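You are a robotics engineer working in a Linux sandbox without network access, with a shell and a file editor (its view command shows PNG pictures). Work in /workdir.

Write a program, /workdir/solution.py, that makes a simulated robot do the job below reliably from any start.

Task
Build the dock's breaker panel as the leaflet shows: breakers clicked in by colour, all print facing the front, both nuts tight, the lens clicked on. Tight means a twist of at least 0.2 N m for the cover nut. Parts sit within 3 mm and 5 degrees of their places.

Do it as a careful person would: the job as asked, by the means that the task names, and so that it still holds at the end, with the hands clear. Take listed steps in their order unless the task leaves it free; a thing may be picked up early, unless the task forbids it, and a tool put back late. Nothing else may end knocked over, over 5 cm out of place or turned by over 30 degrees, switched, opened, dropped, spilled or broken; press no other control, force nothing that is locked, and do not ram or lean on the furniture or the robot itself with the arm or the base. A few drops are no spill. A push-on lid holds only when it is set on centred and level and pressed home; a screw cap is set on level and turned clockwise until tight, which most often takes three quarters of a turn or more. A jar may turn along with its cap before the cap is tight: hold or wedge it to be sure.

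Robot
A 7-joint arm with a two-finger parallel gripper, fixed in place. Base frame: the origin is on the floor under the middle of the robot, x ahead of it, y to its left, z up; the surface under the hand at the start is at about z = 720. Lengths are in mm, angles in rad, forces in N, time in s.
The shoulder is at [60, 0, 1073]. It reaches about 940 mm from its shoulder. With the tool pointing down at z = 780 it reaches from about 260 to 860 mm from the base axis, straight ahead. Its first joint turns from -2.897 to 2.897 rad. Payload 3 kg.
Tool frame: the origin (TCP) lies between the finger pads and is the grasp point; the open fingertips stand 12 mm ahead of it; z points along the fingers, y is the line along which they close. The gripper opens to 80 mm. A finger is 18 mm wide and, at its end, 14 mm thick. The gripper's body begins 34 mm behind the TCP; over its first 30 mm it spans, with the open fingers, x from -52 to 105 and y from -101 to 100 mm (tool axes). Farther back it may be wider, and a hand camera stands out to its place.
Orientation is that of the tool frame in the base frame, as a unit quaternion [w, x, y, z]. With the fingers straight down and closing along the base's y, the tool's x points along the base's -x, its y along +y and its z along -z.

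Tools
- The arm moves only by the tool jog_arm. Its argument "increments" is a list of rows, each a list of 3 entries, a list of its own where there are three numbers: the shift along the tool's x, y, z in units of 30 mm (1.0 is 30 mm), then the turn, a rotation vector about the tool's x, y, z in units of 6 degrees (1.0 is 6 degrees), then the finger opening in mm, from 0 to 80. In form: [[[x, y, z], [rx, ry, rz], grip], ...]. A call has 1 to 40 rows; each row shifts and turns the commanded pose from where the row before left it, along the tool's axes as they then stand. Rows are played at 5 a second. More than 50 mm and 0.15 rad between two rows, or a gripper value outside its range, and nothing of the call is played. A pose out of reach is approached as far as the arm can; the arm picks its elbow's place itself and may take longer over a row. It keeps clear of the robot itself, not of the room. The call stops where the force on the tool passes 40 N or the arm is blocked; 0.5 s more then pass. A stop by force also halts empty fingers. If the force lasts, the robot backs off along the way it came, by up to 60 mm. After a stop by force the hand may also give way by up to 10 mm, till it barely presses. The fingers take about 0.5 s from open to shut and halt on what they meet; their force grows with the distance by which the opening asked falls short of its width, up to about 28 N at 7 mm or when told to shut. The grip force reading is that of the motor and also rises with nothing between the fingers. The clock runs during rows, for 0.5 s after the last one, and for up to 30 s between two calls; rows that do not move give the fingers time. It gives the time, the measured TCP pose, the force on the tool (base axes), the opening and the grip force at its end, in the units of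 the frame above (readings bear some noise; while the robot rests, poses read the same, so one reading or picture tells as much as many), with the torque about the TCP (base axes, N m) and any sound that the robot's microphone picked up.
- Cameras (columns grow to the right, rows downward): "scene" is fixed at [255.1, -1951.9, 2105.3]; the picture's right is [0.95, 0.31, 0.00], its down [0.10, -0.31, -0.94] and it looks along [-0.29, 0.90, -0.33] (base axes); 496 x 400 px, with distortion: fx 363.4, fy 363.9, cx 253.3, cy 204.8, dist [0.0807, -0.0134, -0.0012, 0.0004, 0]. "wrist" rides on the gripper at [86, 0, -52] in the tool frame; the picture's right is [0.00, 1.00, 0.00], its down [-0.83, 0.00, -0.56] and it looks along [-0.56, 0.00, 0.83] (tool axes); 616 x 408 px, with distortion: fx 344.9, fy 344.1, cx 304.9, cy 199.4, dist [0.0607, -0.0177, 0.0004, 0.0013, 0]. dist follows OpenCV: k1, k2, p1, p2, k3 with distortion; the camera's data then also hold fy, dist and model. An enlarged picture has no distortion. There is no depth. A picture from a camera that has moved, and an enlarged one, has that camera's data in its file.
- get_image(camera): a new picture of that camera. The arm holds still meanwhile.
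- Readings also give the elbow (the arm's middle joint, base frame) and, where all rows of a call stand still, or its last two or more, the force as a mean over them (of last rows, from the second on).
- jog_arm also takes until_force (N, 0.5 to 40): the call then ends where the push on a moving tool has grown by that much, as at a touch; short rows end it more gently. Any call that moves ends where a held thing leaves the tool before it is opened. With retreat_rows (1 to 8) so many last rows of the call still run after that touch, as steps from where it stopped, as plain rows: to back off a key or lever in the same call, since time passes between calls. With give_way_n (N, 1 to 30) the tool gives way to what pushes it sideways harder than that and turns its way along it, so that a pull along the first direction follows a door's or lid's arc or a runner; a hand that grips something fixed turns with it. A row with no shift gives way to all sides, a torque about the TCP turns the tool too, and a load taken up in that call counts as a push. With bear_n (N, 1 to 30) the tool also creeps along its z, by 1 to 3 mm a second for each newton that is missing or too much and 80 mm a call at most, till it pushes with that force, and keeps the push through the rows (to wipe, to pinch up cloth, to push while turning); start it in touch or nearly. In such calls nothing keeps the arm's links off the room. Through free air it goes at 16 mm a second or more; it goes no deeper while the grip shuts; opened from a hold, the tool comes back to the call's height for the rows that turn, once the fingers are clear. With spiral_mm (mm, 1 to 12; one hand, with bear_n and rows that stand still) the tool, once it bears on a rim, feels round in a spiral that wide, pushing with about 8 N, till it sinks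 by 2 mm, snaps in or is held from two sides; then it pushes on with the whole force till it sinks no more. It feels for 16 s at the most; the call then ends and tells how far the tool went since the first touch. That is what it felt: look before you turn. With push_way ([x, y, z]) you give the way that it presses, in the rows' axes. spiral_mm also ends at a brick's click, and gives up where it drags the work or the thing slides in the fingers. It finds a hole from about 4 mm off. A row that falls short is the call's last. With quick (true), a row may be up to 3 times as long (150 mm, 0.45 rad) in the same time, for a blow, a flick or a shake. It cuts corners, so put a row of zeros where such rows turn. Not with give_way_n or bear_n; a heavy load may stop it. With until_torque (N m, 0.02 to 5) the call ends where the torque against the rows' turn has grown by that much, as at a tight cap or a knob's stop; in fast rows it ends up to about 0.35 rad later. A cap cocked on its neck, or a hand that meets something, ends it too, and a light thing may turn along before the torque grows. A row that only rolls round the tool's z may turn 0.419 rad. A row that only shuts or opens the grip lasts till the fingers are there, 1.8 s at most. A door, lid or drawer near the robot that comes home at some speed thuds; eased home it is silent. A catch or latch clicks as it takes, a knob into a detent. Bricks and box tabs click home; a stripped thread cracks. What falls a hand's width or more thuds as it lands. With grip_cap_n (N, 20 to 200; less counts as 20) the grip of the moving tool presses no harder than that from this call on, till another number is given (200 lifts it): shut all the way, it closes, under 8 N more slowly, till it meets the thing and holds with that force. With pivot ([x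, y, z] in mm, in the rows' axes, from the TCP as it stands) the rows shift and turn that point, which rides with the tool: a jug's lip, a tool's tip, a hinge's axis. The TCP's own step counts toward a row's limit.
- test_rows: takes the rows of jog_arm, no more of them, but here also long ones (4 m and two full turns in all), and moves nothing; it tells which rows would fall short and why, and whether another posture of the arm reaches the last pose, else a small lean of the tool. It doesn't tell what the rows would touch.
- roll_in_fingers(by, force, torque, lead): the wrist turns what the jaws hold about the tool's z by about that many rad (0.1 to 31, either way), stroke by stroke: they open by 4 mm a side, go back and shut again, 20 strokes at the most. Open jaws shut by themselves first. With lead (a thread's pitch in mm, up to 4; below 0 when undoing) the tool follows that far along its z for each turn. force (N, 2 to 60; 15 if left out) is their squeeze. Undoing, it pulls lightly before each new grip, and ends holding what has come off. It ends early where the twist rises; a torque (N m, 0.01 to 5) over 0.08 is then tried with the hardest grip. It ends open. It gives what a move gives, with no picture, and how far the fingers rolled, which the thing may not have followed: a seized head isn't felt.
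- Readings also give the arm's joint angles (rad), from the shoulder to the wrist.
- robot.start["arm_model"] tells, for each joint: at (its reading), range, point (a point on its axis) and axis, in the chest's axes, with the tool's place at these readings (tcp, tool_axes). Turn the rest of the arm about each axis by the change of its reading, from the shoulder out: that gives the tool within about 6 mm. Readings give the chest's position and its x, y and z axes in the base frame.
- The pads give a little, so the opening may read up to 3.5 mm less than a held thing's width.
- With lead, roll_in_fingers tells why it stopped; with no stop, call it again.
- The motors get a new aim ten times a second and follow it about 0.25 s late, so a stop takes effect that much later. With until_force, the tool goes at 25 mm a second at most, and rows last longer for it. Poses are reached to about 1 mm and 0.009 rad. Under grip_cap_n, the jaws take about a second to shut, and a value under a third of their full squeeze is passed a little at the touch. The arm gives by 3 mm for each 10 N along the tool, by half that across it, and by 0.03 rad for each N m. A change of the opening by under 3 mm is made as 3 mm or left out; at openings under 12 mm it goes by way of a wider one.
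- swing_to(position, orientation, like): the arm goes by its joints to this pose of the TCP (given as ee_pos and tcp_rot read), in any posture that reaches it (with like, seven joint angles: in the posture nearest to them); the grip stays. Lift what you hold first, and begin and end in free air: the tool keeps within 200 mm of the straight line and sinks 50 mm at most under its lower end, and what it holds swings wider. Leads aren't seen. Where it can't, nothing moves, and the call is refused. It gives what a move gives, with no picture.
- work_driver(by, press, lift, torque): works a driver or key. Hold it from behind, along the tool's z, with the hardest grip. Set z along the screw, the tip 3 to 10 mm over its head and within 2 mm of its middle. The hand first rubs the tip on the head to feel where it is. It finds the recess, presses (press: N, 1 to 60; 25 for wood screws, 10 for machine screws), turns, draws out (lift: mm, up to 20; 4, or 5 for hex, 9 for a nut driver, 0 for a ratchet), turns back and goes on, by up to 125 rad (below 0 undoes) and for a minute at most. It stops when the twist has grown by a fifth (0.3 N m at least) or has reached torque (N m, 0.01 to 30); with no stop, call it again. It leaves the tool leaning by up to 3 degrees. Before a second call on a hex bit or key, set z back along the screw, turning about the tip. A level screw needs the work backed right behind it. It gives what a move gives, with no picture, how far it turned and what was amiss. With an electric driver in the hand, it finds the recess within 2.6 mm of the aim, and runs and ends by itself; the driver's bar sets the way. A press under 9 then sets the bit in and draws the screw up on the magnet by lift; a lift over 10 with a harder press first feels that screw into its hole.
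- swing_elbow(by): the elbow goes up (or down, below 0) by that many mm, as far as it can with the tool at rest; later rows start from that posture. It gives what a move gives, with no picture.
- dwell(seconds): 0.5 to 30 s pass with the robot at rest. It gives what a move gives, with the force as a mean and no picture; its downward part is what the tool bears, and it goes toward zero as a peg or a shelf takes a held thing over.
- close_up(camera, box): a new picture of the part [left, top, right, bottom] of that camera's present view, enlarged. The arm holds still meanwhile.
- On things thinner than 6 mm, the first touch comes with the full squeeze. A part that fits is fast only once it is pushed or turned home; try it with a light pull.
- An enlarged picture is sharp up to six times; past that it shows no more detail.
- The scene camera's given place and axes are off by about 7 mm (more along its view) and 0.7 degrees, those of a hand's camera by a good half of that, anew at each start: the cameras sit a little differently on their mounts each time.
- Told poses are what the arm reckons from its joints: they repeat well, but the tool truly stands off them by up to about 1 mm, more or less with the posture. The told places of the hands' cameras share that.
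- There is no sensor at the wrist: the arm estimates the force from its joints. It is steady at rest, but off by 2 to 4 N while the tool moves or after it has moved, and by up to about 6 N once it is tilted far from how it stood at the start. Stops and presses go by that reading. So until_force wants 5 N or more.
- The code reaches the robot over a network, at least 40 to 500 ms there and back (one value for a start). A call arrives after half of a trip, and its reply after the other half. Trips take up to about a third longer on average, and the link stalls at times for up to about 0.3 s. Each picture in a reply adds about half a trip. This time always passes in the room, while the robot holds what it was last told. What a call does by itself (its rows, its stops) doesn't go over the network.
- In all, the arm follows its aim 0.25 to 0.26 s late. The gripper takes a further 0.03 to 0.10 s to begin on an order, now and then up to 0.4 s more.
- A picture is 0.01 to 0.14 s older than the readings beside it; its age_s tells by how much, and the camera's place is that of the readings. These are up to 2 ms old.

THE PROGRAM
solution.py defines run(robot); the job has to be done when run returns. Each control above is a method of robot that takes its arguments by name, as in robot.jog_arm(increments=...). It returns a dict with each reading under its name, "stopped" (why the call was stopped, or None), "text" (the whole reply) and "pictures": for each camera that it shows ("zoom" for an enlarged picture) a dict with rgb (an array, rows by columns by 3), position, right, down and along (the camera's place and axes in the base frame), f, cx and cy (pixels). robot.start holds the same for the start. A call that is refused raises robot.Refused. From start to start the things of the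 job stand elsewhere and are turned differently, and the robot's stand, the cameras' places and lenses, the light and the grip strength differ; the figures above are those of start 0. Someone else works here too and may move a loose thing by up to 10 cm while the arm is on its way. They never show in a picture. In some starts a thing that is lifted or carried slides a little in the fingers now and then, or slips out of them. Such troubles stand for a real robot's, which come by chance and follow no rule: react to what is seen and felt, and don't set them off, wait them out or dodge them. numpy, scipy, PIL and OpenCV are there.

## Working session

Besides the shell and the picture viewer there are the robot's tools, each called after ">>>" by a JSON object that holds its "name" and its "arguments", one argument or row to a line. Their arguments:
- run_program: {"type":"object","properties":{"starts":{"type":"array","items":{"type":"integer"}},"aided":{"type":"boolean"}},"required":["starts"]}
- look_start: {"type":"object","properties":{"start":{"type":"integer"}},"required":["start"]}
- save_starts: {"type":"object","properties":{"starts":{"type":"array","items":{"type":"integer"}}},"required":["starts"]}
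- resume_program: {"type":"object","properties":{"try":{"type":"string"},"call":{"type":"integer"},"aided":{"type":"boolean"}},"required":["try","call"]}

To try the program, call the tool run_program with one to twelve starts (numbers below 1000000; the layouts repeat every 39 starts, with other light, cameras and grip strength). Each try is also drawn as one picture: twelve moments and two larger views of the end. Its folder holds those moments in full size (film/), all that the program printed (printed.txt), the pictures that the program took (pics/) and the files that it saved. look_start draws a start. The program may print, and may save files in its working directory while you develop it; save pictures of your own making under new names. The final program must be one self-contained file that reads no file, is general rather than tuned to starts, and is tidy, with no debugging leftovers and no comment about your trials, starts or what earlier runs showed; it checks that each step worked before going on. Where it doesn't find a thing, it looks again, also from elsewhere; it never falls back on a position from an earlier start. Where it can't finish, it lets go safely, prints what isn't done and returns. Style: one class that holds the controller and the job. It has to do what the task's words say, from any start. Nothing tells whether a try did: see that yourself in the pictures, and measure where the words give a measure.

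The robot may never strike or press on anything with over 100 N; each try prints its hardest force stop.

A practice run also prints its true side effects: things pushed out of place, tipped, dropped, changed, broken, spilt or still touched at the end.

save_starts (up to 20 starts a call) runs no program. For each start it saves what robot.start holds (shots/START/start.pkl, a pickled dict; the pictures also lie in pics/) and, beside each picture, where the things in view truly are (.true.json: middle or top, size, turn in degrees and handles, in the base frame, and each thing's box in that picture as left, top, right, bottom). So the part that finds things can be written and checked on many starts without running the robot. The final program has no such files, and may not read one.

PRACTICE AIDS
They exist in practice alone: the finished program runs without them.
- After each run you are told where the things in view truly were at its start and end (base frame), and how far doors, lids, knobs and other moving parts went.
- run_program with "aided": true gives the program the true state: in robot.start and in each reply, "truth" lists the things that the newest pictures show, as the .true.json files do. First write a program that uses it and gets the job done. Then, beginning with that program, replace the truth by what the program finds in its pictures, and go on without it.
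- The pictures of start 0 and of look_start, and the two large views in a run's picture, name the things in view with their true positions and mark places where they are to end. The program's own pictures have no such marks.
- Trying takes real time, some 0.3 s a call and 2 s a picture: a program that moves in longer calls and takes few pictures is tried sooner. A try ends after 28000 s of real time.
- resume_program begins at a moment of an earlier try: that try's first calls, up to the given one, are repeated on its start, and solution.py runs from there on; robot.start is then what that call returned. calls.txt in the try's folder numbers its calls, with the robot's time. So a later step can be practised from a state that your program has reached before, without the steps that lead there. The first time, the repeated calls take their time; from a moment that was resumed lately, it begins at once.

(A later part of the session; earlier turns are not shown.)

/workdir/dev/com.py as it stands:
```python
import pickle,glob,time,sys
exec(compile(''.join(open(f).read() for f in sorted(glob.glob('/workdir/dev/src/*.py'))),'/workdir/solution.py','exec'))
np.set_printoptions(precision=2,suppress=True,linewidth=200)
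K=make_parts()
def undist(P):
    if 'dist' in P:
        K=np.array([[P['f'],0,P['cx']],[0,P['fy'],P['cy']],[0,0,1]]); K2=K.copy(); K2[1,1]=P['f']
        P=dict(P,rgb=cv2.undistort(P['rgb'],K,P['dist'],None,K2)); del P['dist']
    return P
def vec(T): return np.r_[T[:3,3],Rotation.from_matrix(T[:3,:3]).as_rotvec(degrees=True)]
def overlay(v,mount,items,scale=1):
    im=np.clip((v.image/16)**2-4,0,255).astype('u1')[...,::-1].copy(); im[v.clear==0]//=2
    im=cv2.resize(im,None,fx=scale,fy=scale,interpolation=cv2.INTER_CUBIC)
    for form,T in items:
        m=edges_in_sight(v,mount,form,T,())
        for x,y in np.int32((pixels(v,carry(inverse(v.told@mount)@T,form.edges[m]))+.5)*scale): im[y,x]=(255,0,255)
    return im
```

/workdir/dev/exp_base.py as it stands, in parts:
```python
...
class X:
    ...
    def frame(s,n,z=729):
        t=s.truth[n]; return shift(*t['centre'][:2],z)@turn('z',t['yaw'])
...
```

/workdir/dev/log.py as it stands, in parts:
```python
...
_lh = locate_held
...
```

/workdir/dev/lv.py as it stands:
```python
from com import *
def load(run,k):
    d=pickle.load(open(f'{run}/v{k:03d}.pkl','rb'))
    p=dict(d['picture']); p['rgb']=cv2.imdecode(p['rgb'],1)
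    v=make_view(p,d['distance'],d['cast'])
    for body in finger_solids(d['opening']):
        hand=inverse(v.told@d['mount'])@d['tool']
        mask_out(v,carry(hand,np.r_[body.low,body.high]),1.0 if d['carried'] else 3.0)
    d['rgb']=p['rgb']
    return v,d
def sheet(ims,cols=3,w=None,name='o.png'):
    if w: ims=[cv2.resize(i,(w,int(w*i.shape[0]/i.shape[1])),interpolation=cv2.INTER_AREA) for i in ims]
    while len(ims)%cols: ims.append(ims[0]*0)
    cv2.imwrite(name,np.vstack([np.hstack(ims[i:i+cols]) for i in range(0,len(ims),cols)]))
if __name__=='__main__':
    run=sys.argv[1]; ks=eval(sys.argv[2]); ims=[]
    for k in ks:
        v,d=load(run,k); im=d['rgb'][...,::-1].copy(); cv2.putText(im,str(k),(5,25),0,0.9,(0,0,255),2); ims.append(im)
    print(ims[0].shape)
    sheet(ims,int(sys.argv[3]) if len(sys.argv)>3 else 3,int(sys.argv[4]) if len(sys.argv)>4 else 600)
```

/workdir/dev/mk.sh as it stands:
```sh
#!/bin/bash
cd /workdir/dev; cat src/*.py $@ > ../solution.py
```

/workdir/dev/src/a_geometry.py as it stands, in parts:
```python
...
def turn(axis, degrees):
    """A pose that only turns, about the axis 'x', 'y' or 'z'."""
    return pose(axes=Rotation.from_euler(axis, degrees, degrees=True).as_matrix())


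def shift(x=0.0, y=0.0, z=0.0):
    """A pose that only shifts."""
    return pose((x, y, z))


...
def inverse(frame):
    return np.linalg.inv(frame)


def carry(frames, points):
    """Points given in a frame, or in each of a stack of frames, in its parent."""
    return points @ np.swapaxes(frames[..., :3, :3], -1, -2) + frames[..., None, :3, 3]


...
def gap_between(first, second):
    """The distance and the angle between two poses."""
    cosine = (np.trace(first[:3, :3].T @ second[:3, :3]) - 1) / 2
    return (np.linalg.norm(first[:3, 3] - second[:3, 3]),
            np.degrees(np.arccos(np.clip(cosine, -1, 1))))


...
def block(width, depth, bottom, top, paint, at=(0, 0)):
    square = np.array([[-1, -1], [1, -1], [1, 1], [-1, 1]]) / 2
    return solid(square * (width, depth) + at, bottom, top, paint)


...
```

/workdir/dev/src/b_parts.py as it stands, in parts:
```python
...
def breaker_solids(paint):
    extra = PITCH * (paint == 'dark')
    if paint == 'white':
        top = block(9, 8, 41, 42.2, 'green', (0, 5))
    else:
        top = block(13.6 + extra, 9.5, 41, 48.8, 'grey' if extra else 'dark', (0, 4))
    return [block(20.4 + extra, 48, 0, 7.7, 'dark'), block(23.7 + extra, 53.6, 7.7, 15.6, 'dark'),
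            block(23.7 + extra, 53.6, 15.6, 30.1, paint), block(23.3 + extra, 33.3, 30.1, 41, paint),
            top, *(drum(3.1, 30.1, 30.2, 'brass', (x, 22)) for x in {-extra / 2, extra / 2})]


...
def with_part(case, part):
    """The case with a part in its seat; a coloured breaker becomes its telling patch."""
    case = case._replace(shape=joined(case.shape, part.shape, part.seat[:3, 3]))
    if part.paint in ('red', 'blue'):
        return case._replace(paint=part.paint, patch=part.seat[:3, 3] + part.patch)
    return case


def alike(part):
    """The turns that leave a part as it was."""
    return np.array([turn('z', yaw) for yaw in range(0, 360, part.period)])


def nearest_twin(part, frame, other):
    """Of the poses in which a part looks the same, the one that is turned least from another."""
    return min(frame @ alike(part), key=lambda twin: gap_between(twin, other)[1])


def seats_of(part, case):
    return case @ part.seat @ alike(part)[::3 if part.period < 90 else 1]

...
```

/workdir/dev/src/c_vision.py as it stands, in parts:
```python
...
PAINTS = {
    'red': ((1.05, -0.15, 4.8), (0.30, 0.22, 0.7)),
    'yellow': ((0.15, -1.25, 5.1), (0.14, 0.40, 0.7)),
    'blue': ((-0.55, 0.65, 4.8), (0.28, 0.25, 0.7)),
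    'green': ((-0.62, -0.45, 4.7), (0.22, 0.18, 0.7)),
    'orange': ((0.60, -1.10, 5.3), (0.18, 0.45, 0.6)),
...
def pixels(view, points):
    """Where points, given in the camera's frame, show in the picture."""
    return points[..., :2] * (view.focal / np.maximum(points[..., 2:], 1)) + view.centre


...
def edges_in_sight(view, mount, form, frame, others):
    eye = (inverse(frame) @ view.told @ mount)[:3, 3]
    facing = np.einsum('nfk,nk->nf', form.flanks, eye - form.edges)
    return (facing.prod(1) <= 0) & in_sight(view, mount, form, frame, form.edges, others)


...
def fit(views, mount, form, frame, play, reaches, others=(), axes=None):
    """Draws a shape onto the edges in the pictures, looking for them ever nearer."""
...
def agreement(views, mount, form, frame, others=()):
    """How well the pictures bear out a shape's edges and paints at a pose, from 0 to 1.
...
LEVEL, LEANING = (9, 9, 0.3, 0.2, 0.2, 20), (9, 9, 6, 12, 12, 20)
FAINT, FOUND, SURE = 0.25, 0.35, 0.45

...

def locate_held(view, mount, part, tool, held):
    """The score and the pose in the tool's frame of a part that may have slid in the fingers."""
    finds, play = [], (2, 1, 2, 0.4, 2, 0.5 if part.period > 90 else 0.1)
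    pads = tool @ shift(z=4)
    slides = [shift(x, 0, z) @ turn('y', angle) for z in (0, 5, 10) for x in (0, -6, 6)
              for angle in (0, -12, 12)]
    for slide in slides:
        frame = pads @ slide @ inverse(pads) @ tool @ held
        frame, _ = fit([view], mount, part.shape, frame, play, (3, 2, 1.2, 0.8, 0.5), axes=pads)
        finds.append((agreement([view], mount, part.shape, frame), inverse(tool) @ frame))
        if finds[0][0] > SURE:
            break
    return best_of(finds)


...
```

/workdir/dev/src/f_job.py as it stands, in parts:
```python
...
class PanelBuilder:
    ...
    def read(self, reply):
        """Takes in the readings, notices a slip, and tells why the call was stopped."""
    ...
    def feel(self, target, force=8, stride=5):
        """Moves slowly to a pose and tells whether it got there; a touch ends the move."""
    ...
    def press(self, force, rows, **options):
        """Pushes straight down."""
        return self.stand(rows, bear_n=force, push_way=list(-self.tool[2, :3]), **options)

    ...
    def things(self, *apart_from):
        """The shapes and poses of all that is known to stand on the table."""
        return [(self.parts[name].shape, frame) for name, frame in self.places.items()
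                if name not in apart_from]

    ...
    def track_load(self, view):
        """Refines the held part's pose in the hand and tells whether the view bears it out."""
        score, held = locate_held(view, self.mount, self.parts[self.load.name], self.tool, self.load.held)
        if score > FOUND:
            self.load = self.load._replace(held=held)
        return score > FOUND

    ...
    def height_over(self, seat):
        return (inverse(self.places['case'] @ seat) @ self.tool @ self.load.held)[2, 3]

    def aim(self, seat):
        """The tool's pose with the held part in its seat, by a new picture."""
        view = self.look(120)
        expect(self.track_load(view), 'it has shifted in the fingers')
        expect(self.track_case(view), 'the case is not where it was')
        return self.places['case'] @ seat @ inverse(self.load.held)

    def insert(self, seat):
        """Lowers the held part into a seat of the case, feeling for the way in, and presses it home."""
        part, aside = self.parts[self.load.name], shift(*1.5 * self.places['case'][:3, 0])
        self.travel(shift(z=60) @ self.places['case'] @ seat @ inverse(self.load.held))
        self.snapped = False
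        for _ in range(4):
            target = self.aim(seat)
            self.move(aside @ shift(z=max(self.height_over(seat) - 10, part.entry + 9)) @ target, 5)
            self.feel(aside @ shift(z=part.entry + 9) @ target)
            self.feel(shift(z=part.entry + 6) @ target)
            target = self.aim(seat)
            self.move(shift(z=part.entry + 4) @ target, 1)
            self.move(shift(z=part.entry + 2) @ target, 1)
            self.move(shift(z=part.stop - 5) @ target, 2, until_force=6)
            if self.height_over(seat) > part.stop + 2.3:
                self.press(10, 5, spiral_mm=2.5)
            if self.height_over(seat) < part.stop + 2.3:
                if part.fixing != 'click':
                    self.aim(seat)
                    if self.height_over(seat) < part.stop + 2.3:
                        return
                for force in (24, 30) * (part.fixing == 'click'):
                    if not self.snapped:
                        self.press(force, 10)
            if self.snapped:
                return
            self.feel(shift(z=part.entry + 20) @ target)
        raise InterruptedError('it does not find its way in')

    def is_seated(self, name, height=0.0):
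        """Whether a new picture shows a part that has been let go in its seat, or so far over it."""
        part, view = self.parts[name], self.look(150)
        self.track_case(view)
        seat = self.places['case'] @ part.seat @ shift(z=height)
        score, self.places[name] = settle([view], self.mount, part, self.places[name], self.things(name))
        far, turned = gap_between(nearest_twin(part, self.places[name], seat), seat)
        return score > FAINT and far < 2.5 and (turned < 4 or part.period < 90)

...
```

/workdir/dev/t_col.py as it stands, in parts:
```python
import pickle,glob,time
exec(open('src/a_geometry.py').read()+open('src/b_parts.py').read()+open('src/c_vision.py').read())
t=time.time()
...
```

View /workdir/runs/017_start3/film.png

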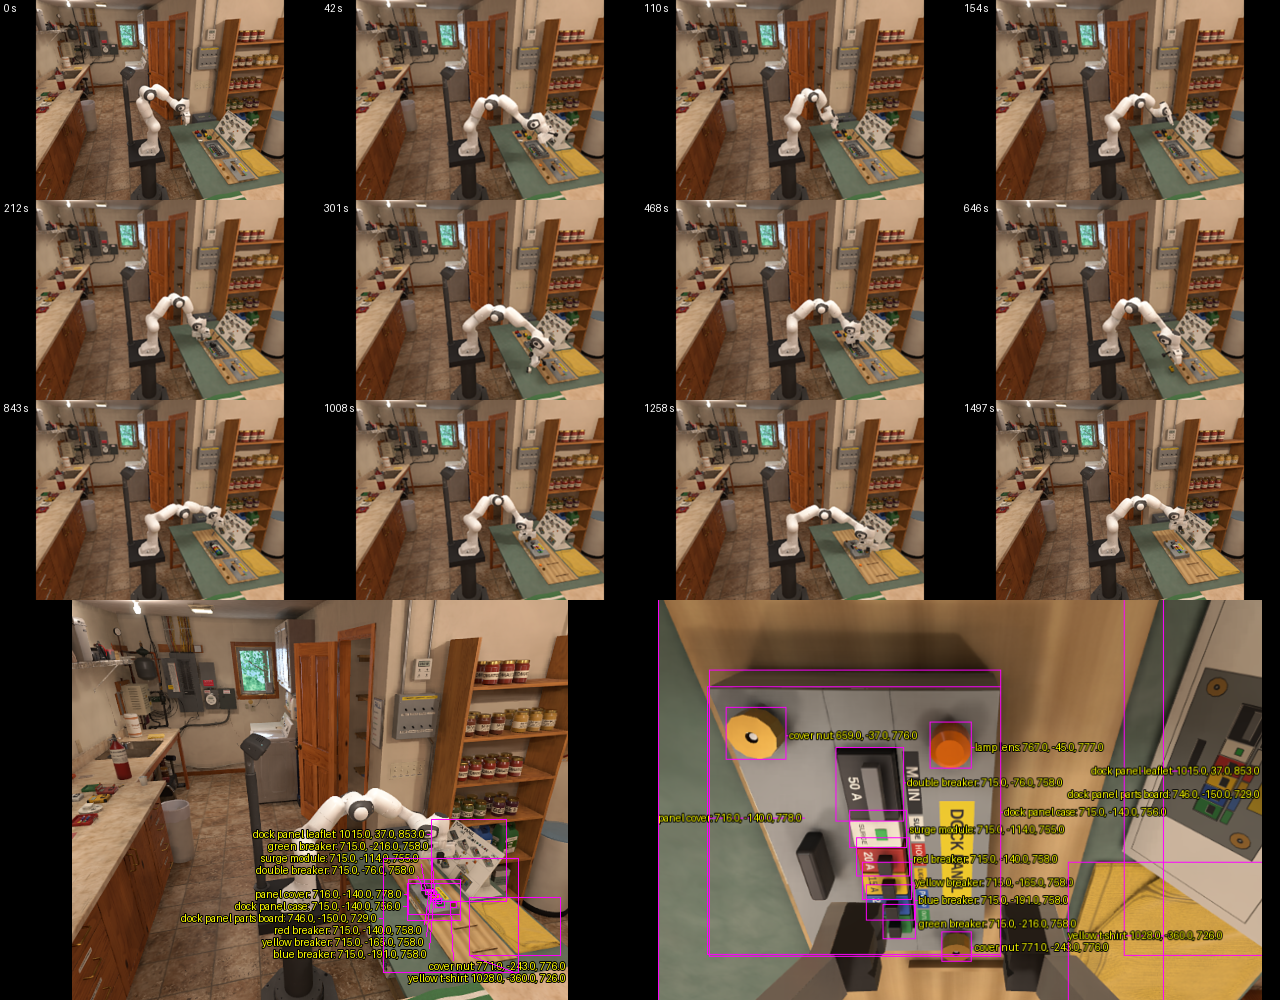

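```bash
cd /workdir; sed -n '/install surge/,/install red/p' runs/017_start3/log.txt | cut -c1-170 | grep -v next_move | head -120
```

```text
install surge module t=195 cpu=49
  pick surge module Move(w54 o65 seat=False goal(229.5 -218.3 2.9 y-148.9 t90.0)) t=195 cpu=53
    v39 locate surge module 0.64 (-194.6 -89.7 12.7 y41.1 t90.3) moved 0.3 0
  set_down (229.5 -218.3 2.9 y-148.9 t90.0) t=214 cpu=53
    v40 held 0.63 [-0.06  0.04 -0.18  0.26 -1.21 -0.15]
    ! stopped in row 7: touch  (238.5 -201.4 6.7 y59.7 t178.8) op 53.9  
    release t=224 cpu=53
  pick surge module Move(w54 o65 seat=False goal(240.0 -175.0 -9.0 y-90.0 t0.0)) t=231 cpu=55
    v41 locate surge module 0.67 (229.8 -217.7 3.7 y148.9 t90.0) moved 0.8 180
    !!! pick things are not where they were
  pick surge module Move(w54 o65 seat=False goal(240.0 -175.0 -9.0 y90.0 t0.0)) t=243 cpu=57
    v42 locate surge module 0.61 (230.1 -217.1 3.6 y-31.6 t90.0) moved 0.6 180
    !!! pick things are not where they were
  pick surge module Move(w54 o65 seat=False goal(240.0 -175.0 -9.0 y-90.0 t0.0)) t=255 cpu=59
    v43 locate surge module 0.66 (229.8 -217.6 3.7 y143.7 t90.0) moved 0.5 180
    !!! pick things are not where they were
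  pick surge module Move(w54 o65 seat=False goal(240.0 -175.0 -9.0 y90.0 t0.0)) t=267 cpu=60
    v44 locate surge module 0.61 (230.0 -217.2 3.5 y-32.5 t90.0) moved 0.5 180
    !!! pick things are not where they were
  pick surge module Move(w54 o65 seat=False goal(240.0 -175.0 -9.0 y-90.0 t0.0)) t=279 cpu=63
    v45 locate surge module 0.69 (229.7 -217.4 3.6 y143.7 t90.0) moved 0.4 180
    !!! pick things are not where they were
  pick surge module Move(w54 o65 seat=False goal(240.0 -175.0 -9.0 y90.0 t0.0)) t=291 cpu=64
    v46 locate surge module 0.61 (229.9 -217.4 3.7 y-23.9 t90.0) moved 0.2 180
    !!! pick things are not where they were
  pick surge module Move(w54 o65 seat=False goal(240.0 -175.0 -9.0 y-90.0 t0.0)) t=302 cpu=66
    v47 locate surge module 0.70 (229.7 -217.5 3.6 y158.0 t90.0) moved 0.2 180
    !!! pick things are not where they were
  pick surge module Move(w54 o65 seat=False goal(240.0 -175.0 -9.0 y90.0 t0.0)) t=314 cpu=68
    v48 locate surge module 0.62 (230.2 -217.2 3.7 y2.0 t90.1) moved 0.5 180
    !!! pick things are not where they were
  pick surge module Move(w54 o65 seat=False goal(240.0 -175.0 -9.0 y-90.0 t0.0)) t=326 cpu=70
    v49 locate surge module 0.69 (229.8 -217.6 3.7 y3.6 t90.1) moved 0.5 0
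  set_down (240.0 -175.0 -9.0 y-90.0 t0.0) t=345 cpu=71
    v50 held 0.47 [-0.57  0.38  1.04 -0.13 -1.78  0.23]
    release t=356 cpu=71
  pick surge module Move(w33 o44 seat=True goal(-25.1 -0.2 4.4 y-0.0 t0.0)) t=364 cpu=71
    v51 locate surge module 0.60 (240.1 -176.4 -8.8 y-89.6 t0.5) moved 1.9 1
    ! stopped in row 1: the held thing left the tool  (240.8 -177.0 61.2 y-89.6 t179.3) op 0.0  
    !!! pick it slipped out of the fingers
  search surge module t=382 cpu=72
    inspect surge module  None t=382 cpu=72
      v53 locate surge module 0.58 (229.3 -186.6 2.9 y-74.2 t89.7) 
      -> inspect True
  pick surge module Move(w54 o65 seat=False goal(320.0 -175.0 -9.0 y90.0 t0.0)) t=389 cpu=75
    v54 locate surge module 0.70 (229.2 -186.9 3.0 y-77.8 t89.7) moved 0.4 0
  set_down (320.0 -175.0 -9.0 y90.0 t0.0) t=408 cpu=76
    v55 held 0.48 [ 0.03  0.31  0.13 -0.27  1.06  0.27]
    release t=420 cpu=76
  pick surge module Move(w33 o44 seat=True goal(-25.1 -0.2 4.4 y-0.0 t0.0)) t=428 cpu=77
    v56 locate surge module 0.59 (320.1 -175.8 -8.7 y90.3 t0.4) moved 1.1 1
  insert (-139.7 -740.3 -724.7 y90.0 t0.0) t=442 cpu=77
    v57 held 0.54 [-1.07 -0.1   0.28 -0.19  0.42  0.26]
    v57 case 0.66 (0.0 0.2 0.1 y-0.0 t0.0) True
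    v58 held 0.38 [-0.35 -0.09 -0.32 -0.1   0.23  0.13]
    v58 case 0.67 (-0.0 0.3 -0.1 y-0.1 t0.0) True
    ! stopped in row 2: touch  (-27.0 0.1 58.8 y-179.6 t179.5) op 33.1  
      over [-0.17 -0.36  8.08  0.14  0.16  0.1 ]
    ! stopped in row 5: it sank and bears again, or is held from two sides  (-27.2 -1.5 55.2 y-179.0 t177.9) op 33.1 [-1.7, 0.3, -2.1] 
      over [-0.06 -0.31  4.51  2.16 -0.23  0.68]
    v59 held 0.51 [ 0.65 -0.34  0.57  0.04 -0.04 -0.04]
    v59 case 0.68 (-0.1 0.5 0.0 y-0.0 t0.0) True
    v60 held 0.38 [-0.09  0.26  0.17 -0.08 -0.08  0.14]
    v60 case 0.64 (-0.2 0.4 -0.1 y-0.1 t0.0) True
    ! stopped in row 3: touch  (-26.8 0.4 59.3 y-179.3 t179.4) op 33.1  
      over [-0.25 -0.3   7.8   0.02  0.05  0.24]
    ! stopped in row 5: it sank and bears again, or is held from two sides  (-26.1 -1.7 55.1 y-179.5 t177.5) op 33.1 [-2.4, -0.5, -2.3] 
      over [-0.02 -0.07  3.63  2.85  0.63  0.09]
    v61 held 0.49 [-0.1   0.04 -0.44  0.12 -0.82 -0.18]
    v61 case 0.67 (0.2 0.2 0.2 y-0.0 t0.0) True
    v62 held 0.38 [-0.54  0.    0.68 -0.03  0.57  0.01]
    v62 case 0.64 (0.1 0.6 0.2 y-0.0 t0.0) True
    ! stopped in row 5: touch  (-26.8 0.7 57.2 y-179.7 t179.5) op 33.1  
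      over [ 0.2  -0.16  5.23  0.01 -0.12  0.07]
    ! stopped in row 5: it sank and bears again, or is held from two sides  (-26.2 -1.4 55.4 y-179.5 t177.9) op 33.1 [-2.0, -0.6, -2.0] 
      over [ 0.12 -0.38  3.44  2.27  0.7   0.24]
    !  snap (-26.2 -0.5 52.1 y-179.5 t178.4) op 33.1  
  release t=508 cpu=80
  is_seated surge module 0 t=513 cpu=80
    v63 case 0.64 (0.1 0.6 0.0 y-0.1 t0.0) True
    -> is_seated True
    off seat [ 0.15 -0.02  1.78  1.1  -1.28  0.14] 0.69
install red breaker t=513 cpu=80
```

```bash
cd /workdir/dev; cat > t2.py <<'EOF'
from lv import *
def panel(d):
    c=K['case']
    for n in K:
        if n!='case' and n not in d['to_do']: c=with_part(c,K[n])
    return c
if __name__=='__main__':
  run=sys.argv[1]; ims=[]
  for k in eval(sys.argv[2]):
    v,d=load(run,k); n=d['carried']; C=panel(d); it=[]
    if n:
        s,H=locate_held(v,d['mount'],K[n],d['tool'],d['held']); it=[(K[n].shape,d['tool']@H)]
        for f in (edge_matches,paint_matches):
            g,w,x=f(v,d['mount'],*it[0],()); print(k,{(list(PAINTS)[i] if f is paint_matches else int(i)):(round(w[g==i].sum()),round(float(np.average(x[g==i],weights=w[g==i])),2)) for i in np.unique(g)})
    oth=it+[]
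    F,_=fit([v],d['mount'],C.shape,d['places']['case'],(3,3,.4,.05,.05,1),(3,2,1.2,.8,.5),oth)
    S=3; im=cv2.resize(d['rgb'][...,::-1],None,fx=S,fy=S,interpolation=cv2.INTER_CUBIC)
    for (form,T),o,col in [((C.shape,F),oth,(0,255,0))]+[(x,(),(255,0,255)) for x in it]:
        m=edges_in_sight(v,d['mount'],form,T,o)
        for x,y in np.int32((pixels(v,carry(inverse(v.told@d['mount'])@T,form.edges[m]))+.5)*S): cv2.circle(im,(int(x),int(y)),2,col,-1)
    ims.append(im[:,450:1400] if len(sys.argv)<4 else im)
  sheet(ims,2,900)
EOF
python t2.py ../runs/017_start3 "[57,58]"
```

```text
57 {0: (5, 0.27), 1: (185, 0.74), 2: (16, 0.67)}
57 {'green': (11, 0.89), 'white': (111, 0.49), 'dark': (17, 0.89)}
58 {0: (5, 0.43), 1: (185, 0.38), 2: (16, 0.55)}
58 {'green': (11, 0.91), 'white': (106, 0.55), 'dark': (17, 0.89)}
```

View /workdir/dev/o.png

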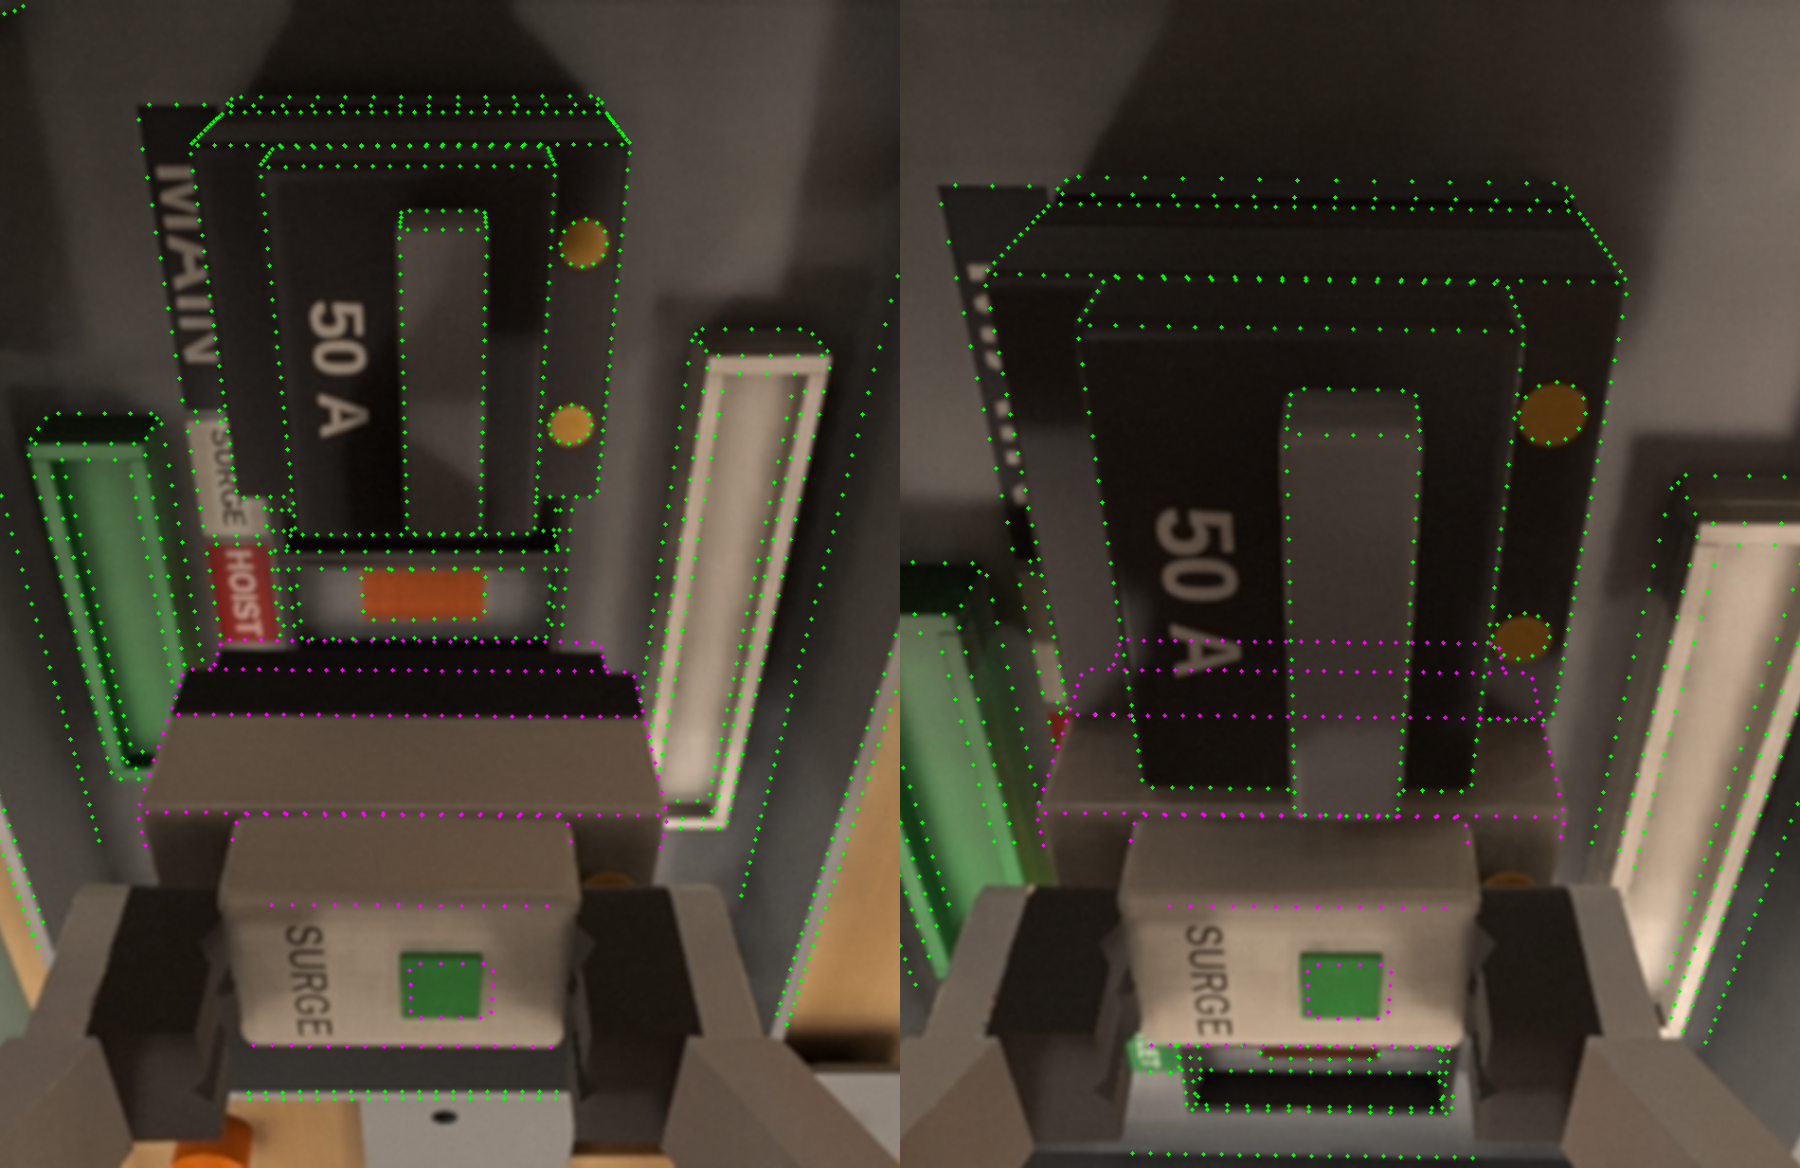

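```bash
cd /workdir; sed -n '/install neutral/,$p' runs/017_start3/log.txt | cut -c1-170 | grep -v -e next_move -e release -e "is_seated" ; grep -A12 "install blue" runs/017_start3/log.txt | cut -c1-150; for s in 3 28; do grep -B1 "inspect True" runs/017_start$s/log.txt | grep locate | awk '{printf "%s %s %s | ", $3,$4,$5}'; echo; done
```

```text
install neutral bar t=838 cpu=101
  pick neutral bar Move(w12 o23 seat=True goal(0.0 56.2 10.9 y0.0 t0.0)) t=838 cpu=101
    v92 locate neutral bar 0.60 (-275.3 116.2 1.6 y138.3 t3.4) moved 0.2 0
  insert (-194.7 -714.9 -718.3 y90.0 t0.0) t=854 cpu=102
    v93 held 0.65 [-1.77  0.13  2.3   0.06  0.41 -0.23]
    v93 case 0.55 (0.0 1.2 0.1 y0.0 t0.0) True
    v94 held 0.65 [ 0.74 -0.41 -0.56  0.    0.67  0.17]
    v94 case 0.45 (-0.1 1.0 0.5 y0.1 t0.0) True
    ! stopped in row 6: touch  (-1.6 56.8 33.8 y-180.0 t178.6) op 11.0  
      over [-0.17  0.49  0.8  -0.16 -0.32 -0.01]
    v95 held 0.64 [ 0.6   0.23 -0.02  0.01 -0.48  0.14]
    v95 case 0.41 (-0.3 0.9 0.5 y0.0 t0.0) True
      over [-0.45  0.76  0.81 -0.17 -0.8  -0.11]
    v96 case 0.57 (-0.2 1.3 0.2 y0.0 t0.0) True
    off seat [-1.37  0.31  1.38 -0.15 -0.8  -0.09] 0.69
install cover t=876 cpu=104
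  pick cover Move(w12 o23 seat=True goal(-0.1 1.3 36.2 y0.0 t0.0)) t=876 cpu=104
    v97 locate cover 0.69 (280.0 60.4 9.9 y-0.0 t0.1) moved 0.4 0
  insert (-139.7 -714.9 -693.1 y90.0 t0.0) t=896 cpu=105
    v98 held 0.69 [ 0.32  0.35 -0.26  0.11  0.04  0.09]
    v98 case 0.44 (0.1 1.0 0.2 y-0.1 t0.0) True
    v99 held 0.68 [-0.73 -0.06 -0.04  0.06  0.33  0.17]
    v99 case 0.52 (0.2 0.7 -0.0 y0.1 t0.0) True
    ! stopped in row 12: touch  (0.2 -44.6 56.0 y0.4 t179.7) op 11.9  
      over [-0.53  0.44  0.54  0.23 -0.15  0.11]
    v100 held 0.52 [ 0.33 -0.03  0.65  0.02  0.02  0.13]
    v100 case 0.53 (0.1 0.9 -0.0 y0.1 t0.0) True
      over [-0.06  0.31 -0.05  0.25 -0.17 -0.03]
    v101 case 0.55 (0.3 0.7 0.0 y0.2 t0.0) True
    off seat [ 0.09  0.55 -0.1   0.   -0.16  0.13] 0.69
install front nut t=916 cpu=107
  pick front nut Move(w25 o36 seat=True goal(-102.5 -55.7 39.0 y0.2 t0.0)) t=916 cpu=108
    v102 locate front nut 0.62 (354.8 -82.3 -0.3 y110.9 t0.2) moved 0.8 1
  insert (-83.7 -817.9 -690.1 y90.0 t0.0) t=934 cpu=108
    v103 held 0.57 [-0.69  0.13 -0.37  0.03 -0.08 -0.  ]
    v103 case 0.51 (0.3 1.9 -0.3 y0.2 t0.0) True
    v104 held 0.61 [ 0.21 -0.1  -0.07 -0.04 -0.1  -0.  ]
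    v104 case 0.55 (0.6 2.1 -0.4 y0.3 t0.0) True
    ! stopped in row 7: touch  (-102.6 -55.3 60.4 y-149.5 t180.0) op 25.2  
      over [-0.12 -0.54  6.31  0.08 -0.15  0.2 ]
    v105 held 0.63 [ 0.24  0.4   0.04  0.   -0.09 -0.  ]
    v105 case 0.56 (0.8 2.5 -0.4 y0.5 t0.0) True
      over [-0.84 -0.45  6.28  0.12 -0.23  0.06]
    v106 case 0.48 (0.4 1.0 -0.3 y0.2 t0.0) True
    off seat [-0.44 -0.1   6.39  0.19 -0.33  6.26] 0.58
  tighten front nut t=955 cpu=110
    ! the twist at the wrist rose to the torque asked for  (-102.6 -55.3 56.8 y-107.7 t179.3) op 39.4  8.343
    twist t=1159 cpu=110
      -> twist 0.41999999999999993
    v107 case 0.47 (0.1 0.8 -0.3 y0.3 t0.0) True
    off seat [ -0.48  -0.1    0.36   0.12  -0.06 -13.21] 0.68
install back nut t=1167 cpu=111
  pick back nut Move(w25 o36 seat=True goal(102.8 57.3 38.7 y90.3 t0.0)) t=1167 cpu=112
    v108 locate back nut 0.61 (263.0 -67.0 -0.1 y147.5 t1.4) moved 0.2 2
  insert (-195.8 -611.9 -690.1 y-180.0 t0.0) t=1187 cpu=112
    v109 held 0.55 [ 0.33 -0.04  0.02  0.03  1.57 -0.  ]
    v109 case 0.50 (-0.5 0.4 -0.4 y0.2 t0.0) True
    v110 held 0.56 [-0.38  0.27  0.35  0.03 -0.14  0.  ]
    v110 case 0.46 (-0.4 0.2 -0.3 y-0.1 t0.0) True
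    ! stopped in row 7: touch  (103.0 56.8 61.3 y60.0 t173.5) op 24.9  
      over [ 0.27 -0.41  6.3  -0.09  0.13  0.12]
    v111 held 0.64 [ 0.62 -0.   -0.39  0.01 -0.46  0.  ]
    v111 case 0.42 (-0.4 -0.1 -0.3 y-0.2 t0.0) True
      over [ 1.22 -0.51  6.54  0.17  0.52  0.25]
    v112 case 0.54 (0.3 0.4 -0.5 y0.1 t0.0) True
    off seat [ 0.23  0.07  6.43 -0.56  0.21 -0.32] 0.63
  tighten back nut t=1207 cpu=114
    ! the twist at the wrist rose to the torque asked for  (103.5 56.2 56.7 y-127.5 t179.9) op 38.6  3.002
    twist t=1441 cpu=115
      -> twist 0.42
    v113 case 0.69 (-0.0 0.3 -0.1 y-0.1 t0.0) True
    off seat [-0.06 -0.37 -0.04  0.07 -0.08  7.92] 0.64
install lens t=1453 cpu=115
  pick lens Move(w24 o34 seat=True goal(-95.0 52.4 38.9 y-0.1 t0.0)) t=1453 cpu=116
    v114 locate lens 0.58 (209.8 -67.4 0.0 y123.4 t0.1) moved 0.5 6
  insert (-191.7 -809.9 -690.1 y90.0 t0.0) t=1470 cpu=116
    v115 held 0.83 [-0.46  0.09  0.03 -0.04  0.    0.  ]
    v115 case 0.51 (0.1 0.5 -0.1 y0.1 t0.0) True
    v116 held 0.83 [-0.12  0.01  0.04 -0.01 -0.07  0.  ]
    v116 case 0.56 (0.4 0.6 -0.2 y0.2 t0.0) True
    ! stopped in row 8: touch  (-95.1 51.9 56.1 y179.9 t179.8) op 22.9  
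      over [ 0.35 -0.23  1.24  0.02  0.13 -0.3 ]
    !  snap (-94.6 52.4 54.9 y179.9 t179.7) op 22.9  
    v117 case 0.52 (0.2 0.8 -0.3 y0.1 t0.1) True
    off seat [ 0.16  0.04  0.1   0.23  0.13 -4.33] 0.67
install blue breaker t=690 cpu=91
  next_move blue breaker t=690 cpu=91
    -> next_move Move(w33 o44 seat=True goal(51.0 0.6 4.4 y-0.0 t0.0))
  pick blue breaker Move(w33 o44 seat=True goal(51.0 0.6 4.4 y-0.0 t0.0)) t=690 cpu=91
    v76 locate blue breaker 0.61 (-265.1 -67.6 -0.4 y0.1 t0.4) moved 0.7 0
    v76 !!! doubt ground bar 0.22
    !!! pick things are not where they were
  search ground bar t=699 cpu=92
    inspect ground bar  (-194.0 134.6 -1.0 y120.9 t2.9) t=699 cpu=92
      v78 locate ground bar 0.66 (-194.0 135.1 -0.6 y120.9 t2.8) moved 0.7 0
      -> inspect True
  next_move blue breaker t=711 cpu=93
    -> next_move Move(w33 o44 seat=True goal(51.0 0.6 4.4 y-0.0 t0.0))
cover 0.70 (280.1 | main breaker 0.55 | surge module 0.59 | red breaker 0.62 | yellow breaker 0.66 | blue breaker 0.60 | green breaker 0.64 | front nut 0.57 | back nut 0.58 | lens 0.49 (209.5 | ground bar 0.65 | neutral bar 0.53 | surge module 0.58 | ground bar 0.66 | 
cover 0.74 (280.1 | main breaker 0.65 | surge module 0.65 | red breaker 0.63 | yellow breaker 0.64 | blue breaker 0.62 | green breaker 0.64 | front nut 0.70 | back nut 0.72 | lens 0.73 (194.8 | ground bar 0.75 | neutral bar 0.52 | 
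```

```bash
cd /workdir/dev; python - <<'EOF'
p='src/b_parts.py'; s=open(p).read()
s=s.replace("block(9, 8, 41, 42.2, 'green', (0, 5))","block(9, 8, 41, 42.2, 'green', (0, 4))")
s=s.replace('''    """Of the poses in which a part looks the same, the one that is turned least from another."""
    return min(frame @ alike(part), key=lambda twin: gap_between(twin, other)[1])''','''    """Of the poses in which a part looks the same, the one that is turned least from another.

    Front and back tell only on a part that stands.
    """
    twins = [*frame @ alike(part)] + [frame @ turn('z', 180)] * int(frame[2, 2] < 0.7)
    return min(twins, key=lambda twin: gap_between(twin, other)[1])''')
open(p,'w').write(s)
p='src/c_vision.py'; s=open(p).read()
s=s.replace("def locate_held(view, mount, part, tool, held):","def locate_held(view, mount, part, tool, held, others):")
s=s.replace("(3, 2, 1.2, 0.8, 0.5), axes=pads)\n        finds.append((agreement([view], mount, part.shape, frame), inverse(tool) @ frame))","(3, 2, 1.2, 0.8, 0.5), others, pads)\n        finds.append((agreement([view], mount, part.shape, frame, others), inverse(tool) @ frame))")
open(p,'w').write(s)
p='src/f_job.py'; s=open(p).read()
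s=s.replace("self.tool, self.load.held)\n        if score","self.tool, self.load.held,\n                                  self.things())\n        if score")
old=s[s.index("            if self.height_over(seat) < part.stop + 2.3:\n                if part.fixing"):s.index("            self.feel(shift(z=part.entry + 20)")]
s=s.replace(old,'''            if self.height_over(seat) < part.stop + 3.8 and self.is_home(seat):
                return
''')
s=s.replace('''    def is_seated(''','''    def is_home(self, seat):
        """Whether the held part, which has entered its seat, clicks under a push or shows deep enough."""
        part = self.parts[self.load.name]
        if part.fixing != 'click':
            self.aim(seat)
            return self.height_over(seat) < part.stop + 2.3
        for force in (24, 30):
            if not self.snapped:
                self.press(force, 10)
        return self.snapped

    def is_seated(''')
s=s.replace("if self.height_over(seat) < part.stop + 3.8 and self.is_home(seat):","if self.snapped or self.height_over(seat) < part.stop + 3.8 and self.is_home(seat):")
open(p,'w').write(s)
p='log.py'; s=open(p).read()
s=s.replace("def locate_held(view, mount, part, tool, held):\n    s, H = _lh(view, mount, part, tool, held)","def locate_held(view, mount, part, tool, held, others):\n    s, H = _lh(view, mount, part, tool, held, others)")
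open(p,'w').write(s)
p='t2.py'; s=open(p).read()
s=s.replace("d['tool'],d['held'])","d['tool'],d['held'],[(C.shape,d['places']['case'])])").replace("*it[0],())","*it[0],[(C.shape,d['places']['case'])])")
open(p,'w').write(s)
EOF
cat > t3.py <<'EOF'
from t2 import *
rng=np.random.default_rng(0)
for run in sys.argv[1:]:
  rows=[]
  for f in sorted(glob.glob(run+'/v*.pkl'))[34:]:
    k=int(f[-7:-4]); v,d=load(run,k); n=d['carried']
    if not n or d['distance']!=120: continue
    C=panel(d); m=d['mount']; F0=d['places']['case']
    s,H=locate_held(v,m,K[n],d['tool'],d['held'],[(C.shape,F0)]); oth=[(K[n].shape,d['tool']@H)]
    def tc(F):
        F,_=fit([v],m,C.shape,F,(3,3,.4,.05,.05,1),(3,2,1.2,.8,.5),oth); return agreement([v],m,C.shape,F,oth),F
    a,F1=tc(F0); bad=[]
    for j in range(4):
        t=rng.uniform(0,6.28); r=(8,15,26,50)[j]; x,F=tc(F0@shift(r*np.cos(t),r*np.sin(t))); bad.append(x if gap_between(F,F1)[0]>3 else 0)
    hb=agreement([v],m,K[n].shape,fit([v],m,K[n].shape,d['tool']@H@turn('z',180),(2,1,2,.4,2,.5),(2,1.2,.8),[(C.shape,F0)])[0],[(C.shape,F0)])
    print(k,n[:9],'held %.2f flip %.2f case %.2f'%(s,hb,a),np.array(bad))
EOF
export OMP_NUM_THREADS=1; python t3.py ../runs/017_start3 > /tmp/a & python t3.py ../runs/017_start28 >/tmp/b; wait; paste /tmp/a /tmp/b
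```

```text
36 main brea held 0.58 flip 0.39 case 0.67 [0.2  0.15 0.2  0.18]	36 main brea held 0.60 flip 0.45 case 0.72 [0.2  0.21 0.16 0.17]
37 main brea held 0.62 flip 0.40 case 0.69 [0.22 0.16 0.19 0.09]	37 main brea held 0.66 flip 0.45 case 0.74 [0.2  0.23 0.13 0.1 ]
57 surge mod held 0.60 flip 0.46 case 0.66 [0.23 0.15 0.13 0.26]	40 surge mod held 0.69 flip 0.53 case 0.69 [0.27 0.17 0.15 0.35]
58 surge mod held 0.62 flip 0.42 case 0.67 [0.19 0.21 0.12 0.13]	41 surge mod held 0.71 flip 0.55 case 0.73 [0.23 0.24 0.14 0.12]
59 surge mod held 0.61 flip 0.45 case 0.68 [0.21 0.18 0.14 0.09]	44 red break held 0.72 flip 0.50 case 0.65 [0.2  0.18 0.12 0.13]
60 surge mod held 0.60 flip 0.42 case 0.64 [0.31 0.15 0.13 0.1 ]	45 red break held 0.69 flip 0.54 case 0.72 [0.39 0.14 0.1  0.11]
61 surge mod held 0.61 flip 0.46 case 0.67 [0.18 0.13 0.27 0.16]	48 yellow br held 0.65 flip 0.48 case 0.68 [0.21 0.12 0.37 0.16]
62 surge mod held 0.58 flip 0.41 case 0.64 [0.15 0.15 0.12 0.1 ]	49 yellow br held 0.71 flip 0.52 case 0.69 [0.19 0.11 0.11 0.13]
65 red break held 0.69 flip 0.54 case 0.62 [0.19 0.15 0.28 0.09]	52 blue brea held 0.59 flip 0.45 case 0.71 [0.16 0.17 0.19 0.09]
66 red break held 0.70 flip 0.58 case 0.64 [0.36 0.14 0.17 0.11]	53 blue brea held 0.70 flip 0.51 case 0.69 [0.38 0.12 0.14 0.12]
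73 yellow br held 0.72 flip 0.56 case 0.64 [0.23 0.15 0.13 0.1 ]	56 green bre held 0.65 flip 0.50 case 0.69 [0.26 0.17 0.13 0.09]
74 yellow br held 0.71 flip 0.56 case 0.59 [0.19 0.12 0.11 0.1 ]	57 green bre held 0.70 flip 0.49 case 0.66 [0.16 0.12 0.12 0.12]
80 blue brea held 0.61 flip 0.42 case 0.62 [0.21 0.14 0.11 0.1 ]	60 ground ba held 0.73 flip 0.74 case 0.66 [0.24 0.18 0.14 0.13]
81 blue brea held 0.59 flip 0.40 case 0.59 [0.15 0.13 0.11 0.08]	61 ground ba held 0.77 flip 0.77 case 0.65 [0.22 0.15 0.16 0.09]
84 green bre held 0.60 flip 0.42 case 0.62 [0.18 0.15 0.15 0.1 ]	62 ground ba held 0.79 flip 0.79 case 0.71 [0.24 0.17 0.08 0.07]
85 green bre held 0.69 flip 0.37 case 0.61 [0.17 0.12 0.11 0.1 ]	65 neutral b held 0.66 flip 0.66 case 0.65 [0.21 0.16 0.12 0.12]
88 ground ba held 0.73 flip 0.73 case 0.59 [0.18 0.18 0.12 0.14]	66 neutral b held 0.67 flip 0.67 case 0.55 [0.2  0.1  0.12 0.11]
89 ground ba held 0.75 flip 0.75 case 0.47 [0.15 0.12 0.15 0.1 ]	67 neutral b held 0.64 flip 0.65 case 0.47 [0.13 0.14 0.11 0.11]
90 ground ba held 0.73 flip 0.73 case 0.50 [0.18 0.16 0.27 0.11]	70 cover held 0.78 flip 0.22 case 0.55 [0.17 0.17 0.25 0.07]
93 neutral b held 0.65 flip 0.65 case 0.55 [0.17 0.25 0.12 0.1 ]	71 cover held 0.67 flip 0.19 case 0.60 [0.18 0.24 0.15 0.1 ]
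94 neutral b held 0.65 flip 0.65 case 0.45 [0.14 0.17 0.11 0.1 ]	72 cover held 0.62 flip 0.16 case 0.65 [0.22 0.21 0.16 0.09]
95 neutral b held 0.63 flip 0.63 case 0.41 [0.18 0.12 0.09 0.1 ]	75 front nut held 0.62 flip 0.61 case 0.62 [0.17 0.24 0.12 0.18]
98 cover held 0.69 flip 0.20 case 0.44 [0.14 0.16 0.11 0.12]	76 front nut held 0.58 flip 0.58 case 0.63 [0.15 0.21 0.14 0.19]
99 cover held 0.68 flip 0.19 case 0.52 [0.24 0.13 0.14 0.17]	77 front nut held 0.59 flip 0.59 case 0.67 [0.35 0.2  0.24 0.17]
100 cover held 0.69 flip 0.15 case 0.53 [0.18 0.14 0.1  0.07]	81 back nut held 0.39 flip 0.39 case 0.64 [0.15 0.18 0.12 0.11]
103 front nut held 0.57 flip 0.58 case 0.51 [0.23 0.16 0.1  0.12]	82 back nut held 0.40 flip 0.41 case 0.71 [0.38 0.2  0.14 0.1 ]
104 front nut held 0.61 flip 0.61 case 0.55 [0.28 0.17 0.12 0.11]	83 back nut held 0.43 flip 0.43 case 0.74 [0.31 0.12 0.21 0.08]
105 front nut held 0.63 flip 0.63 case 0.56 [0.17 0.27 0.15 0.17]	87 lens held 0.63 flip 0.63 case 0.70 [0.29 0.26 0.15 0.11]
109 back nut held 0.55 flip 0.54 case 0.50 [0.23 0.19 0.2  0.12]	88 lens held 0.64 flip 0.64 case 0.69 [0.22 0.22 0.23 0.11]
110 back nut held 0.56 flip 0.56 case 0.46 [0.27 0.13 0.1  0.11]	
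111 back nut held 0.64 flip 0.64 case 0.42 [0.14 0.16 0.11 0.13]	
115 lens held 0.83 flip 0.83 case 0.51 [0.25 0.22 0.12 0.08]	
116 lens held 0.83 flip 0.83 case 0.56 [0.22 0.21 0.1  0.1 ]	
```

```bash
cd /workdir/dev; sed -i 's/FAINT, FOUND, SURE = 0.25, 0.35, 0.45/FAINT, FOUND, SURE = 0.25, 0.32, 0.45/' src/c_vision.py; ./mk.sh log.py; python t2.py ../runs/017_start28 "[75,81]"
```

```text
75 {0: (22, 0.9), 1: (10, 0.95)}
75 {'brass': (44, 0.79), 'dark': (5, 0.0)}
81 {0: (23, 0.86), 1: (12, 0.97)}
81 {'brass': (44, 0.17), 'dark': (5, 0.0)}
```

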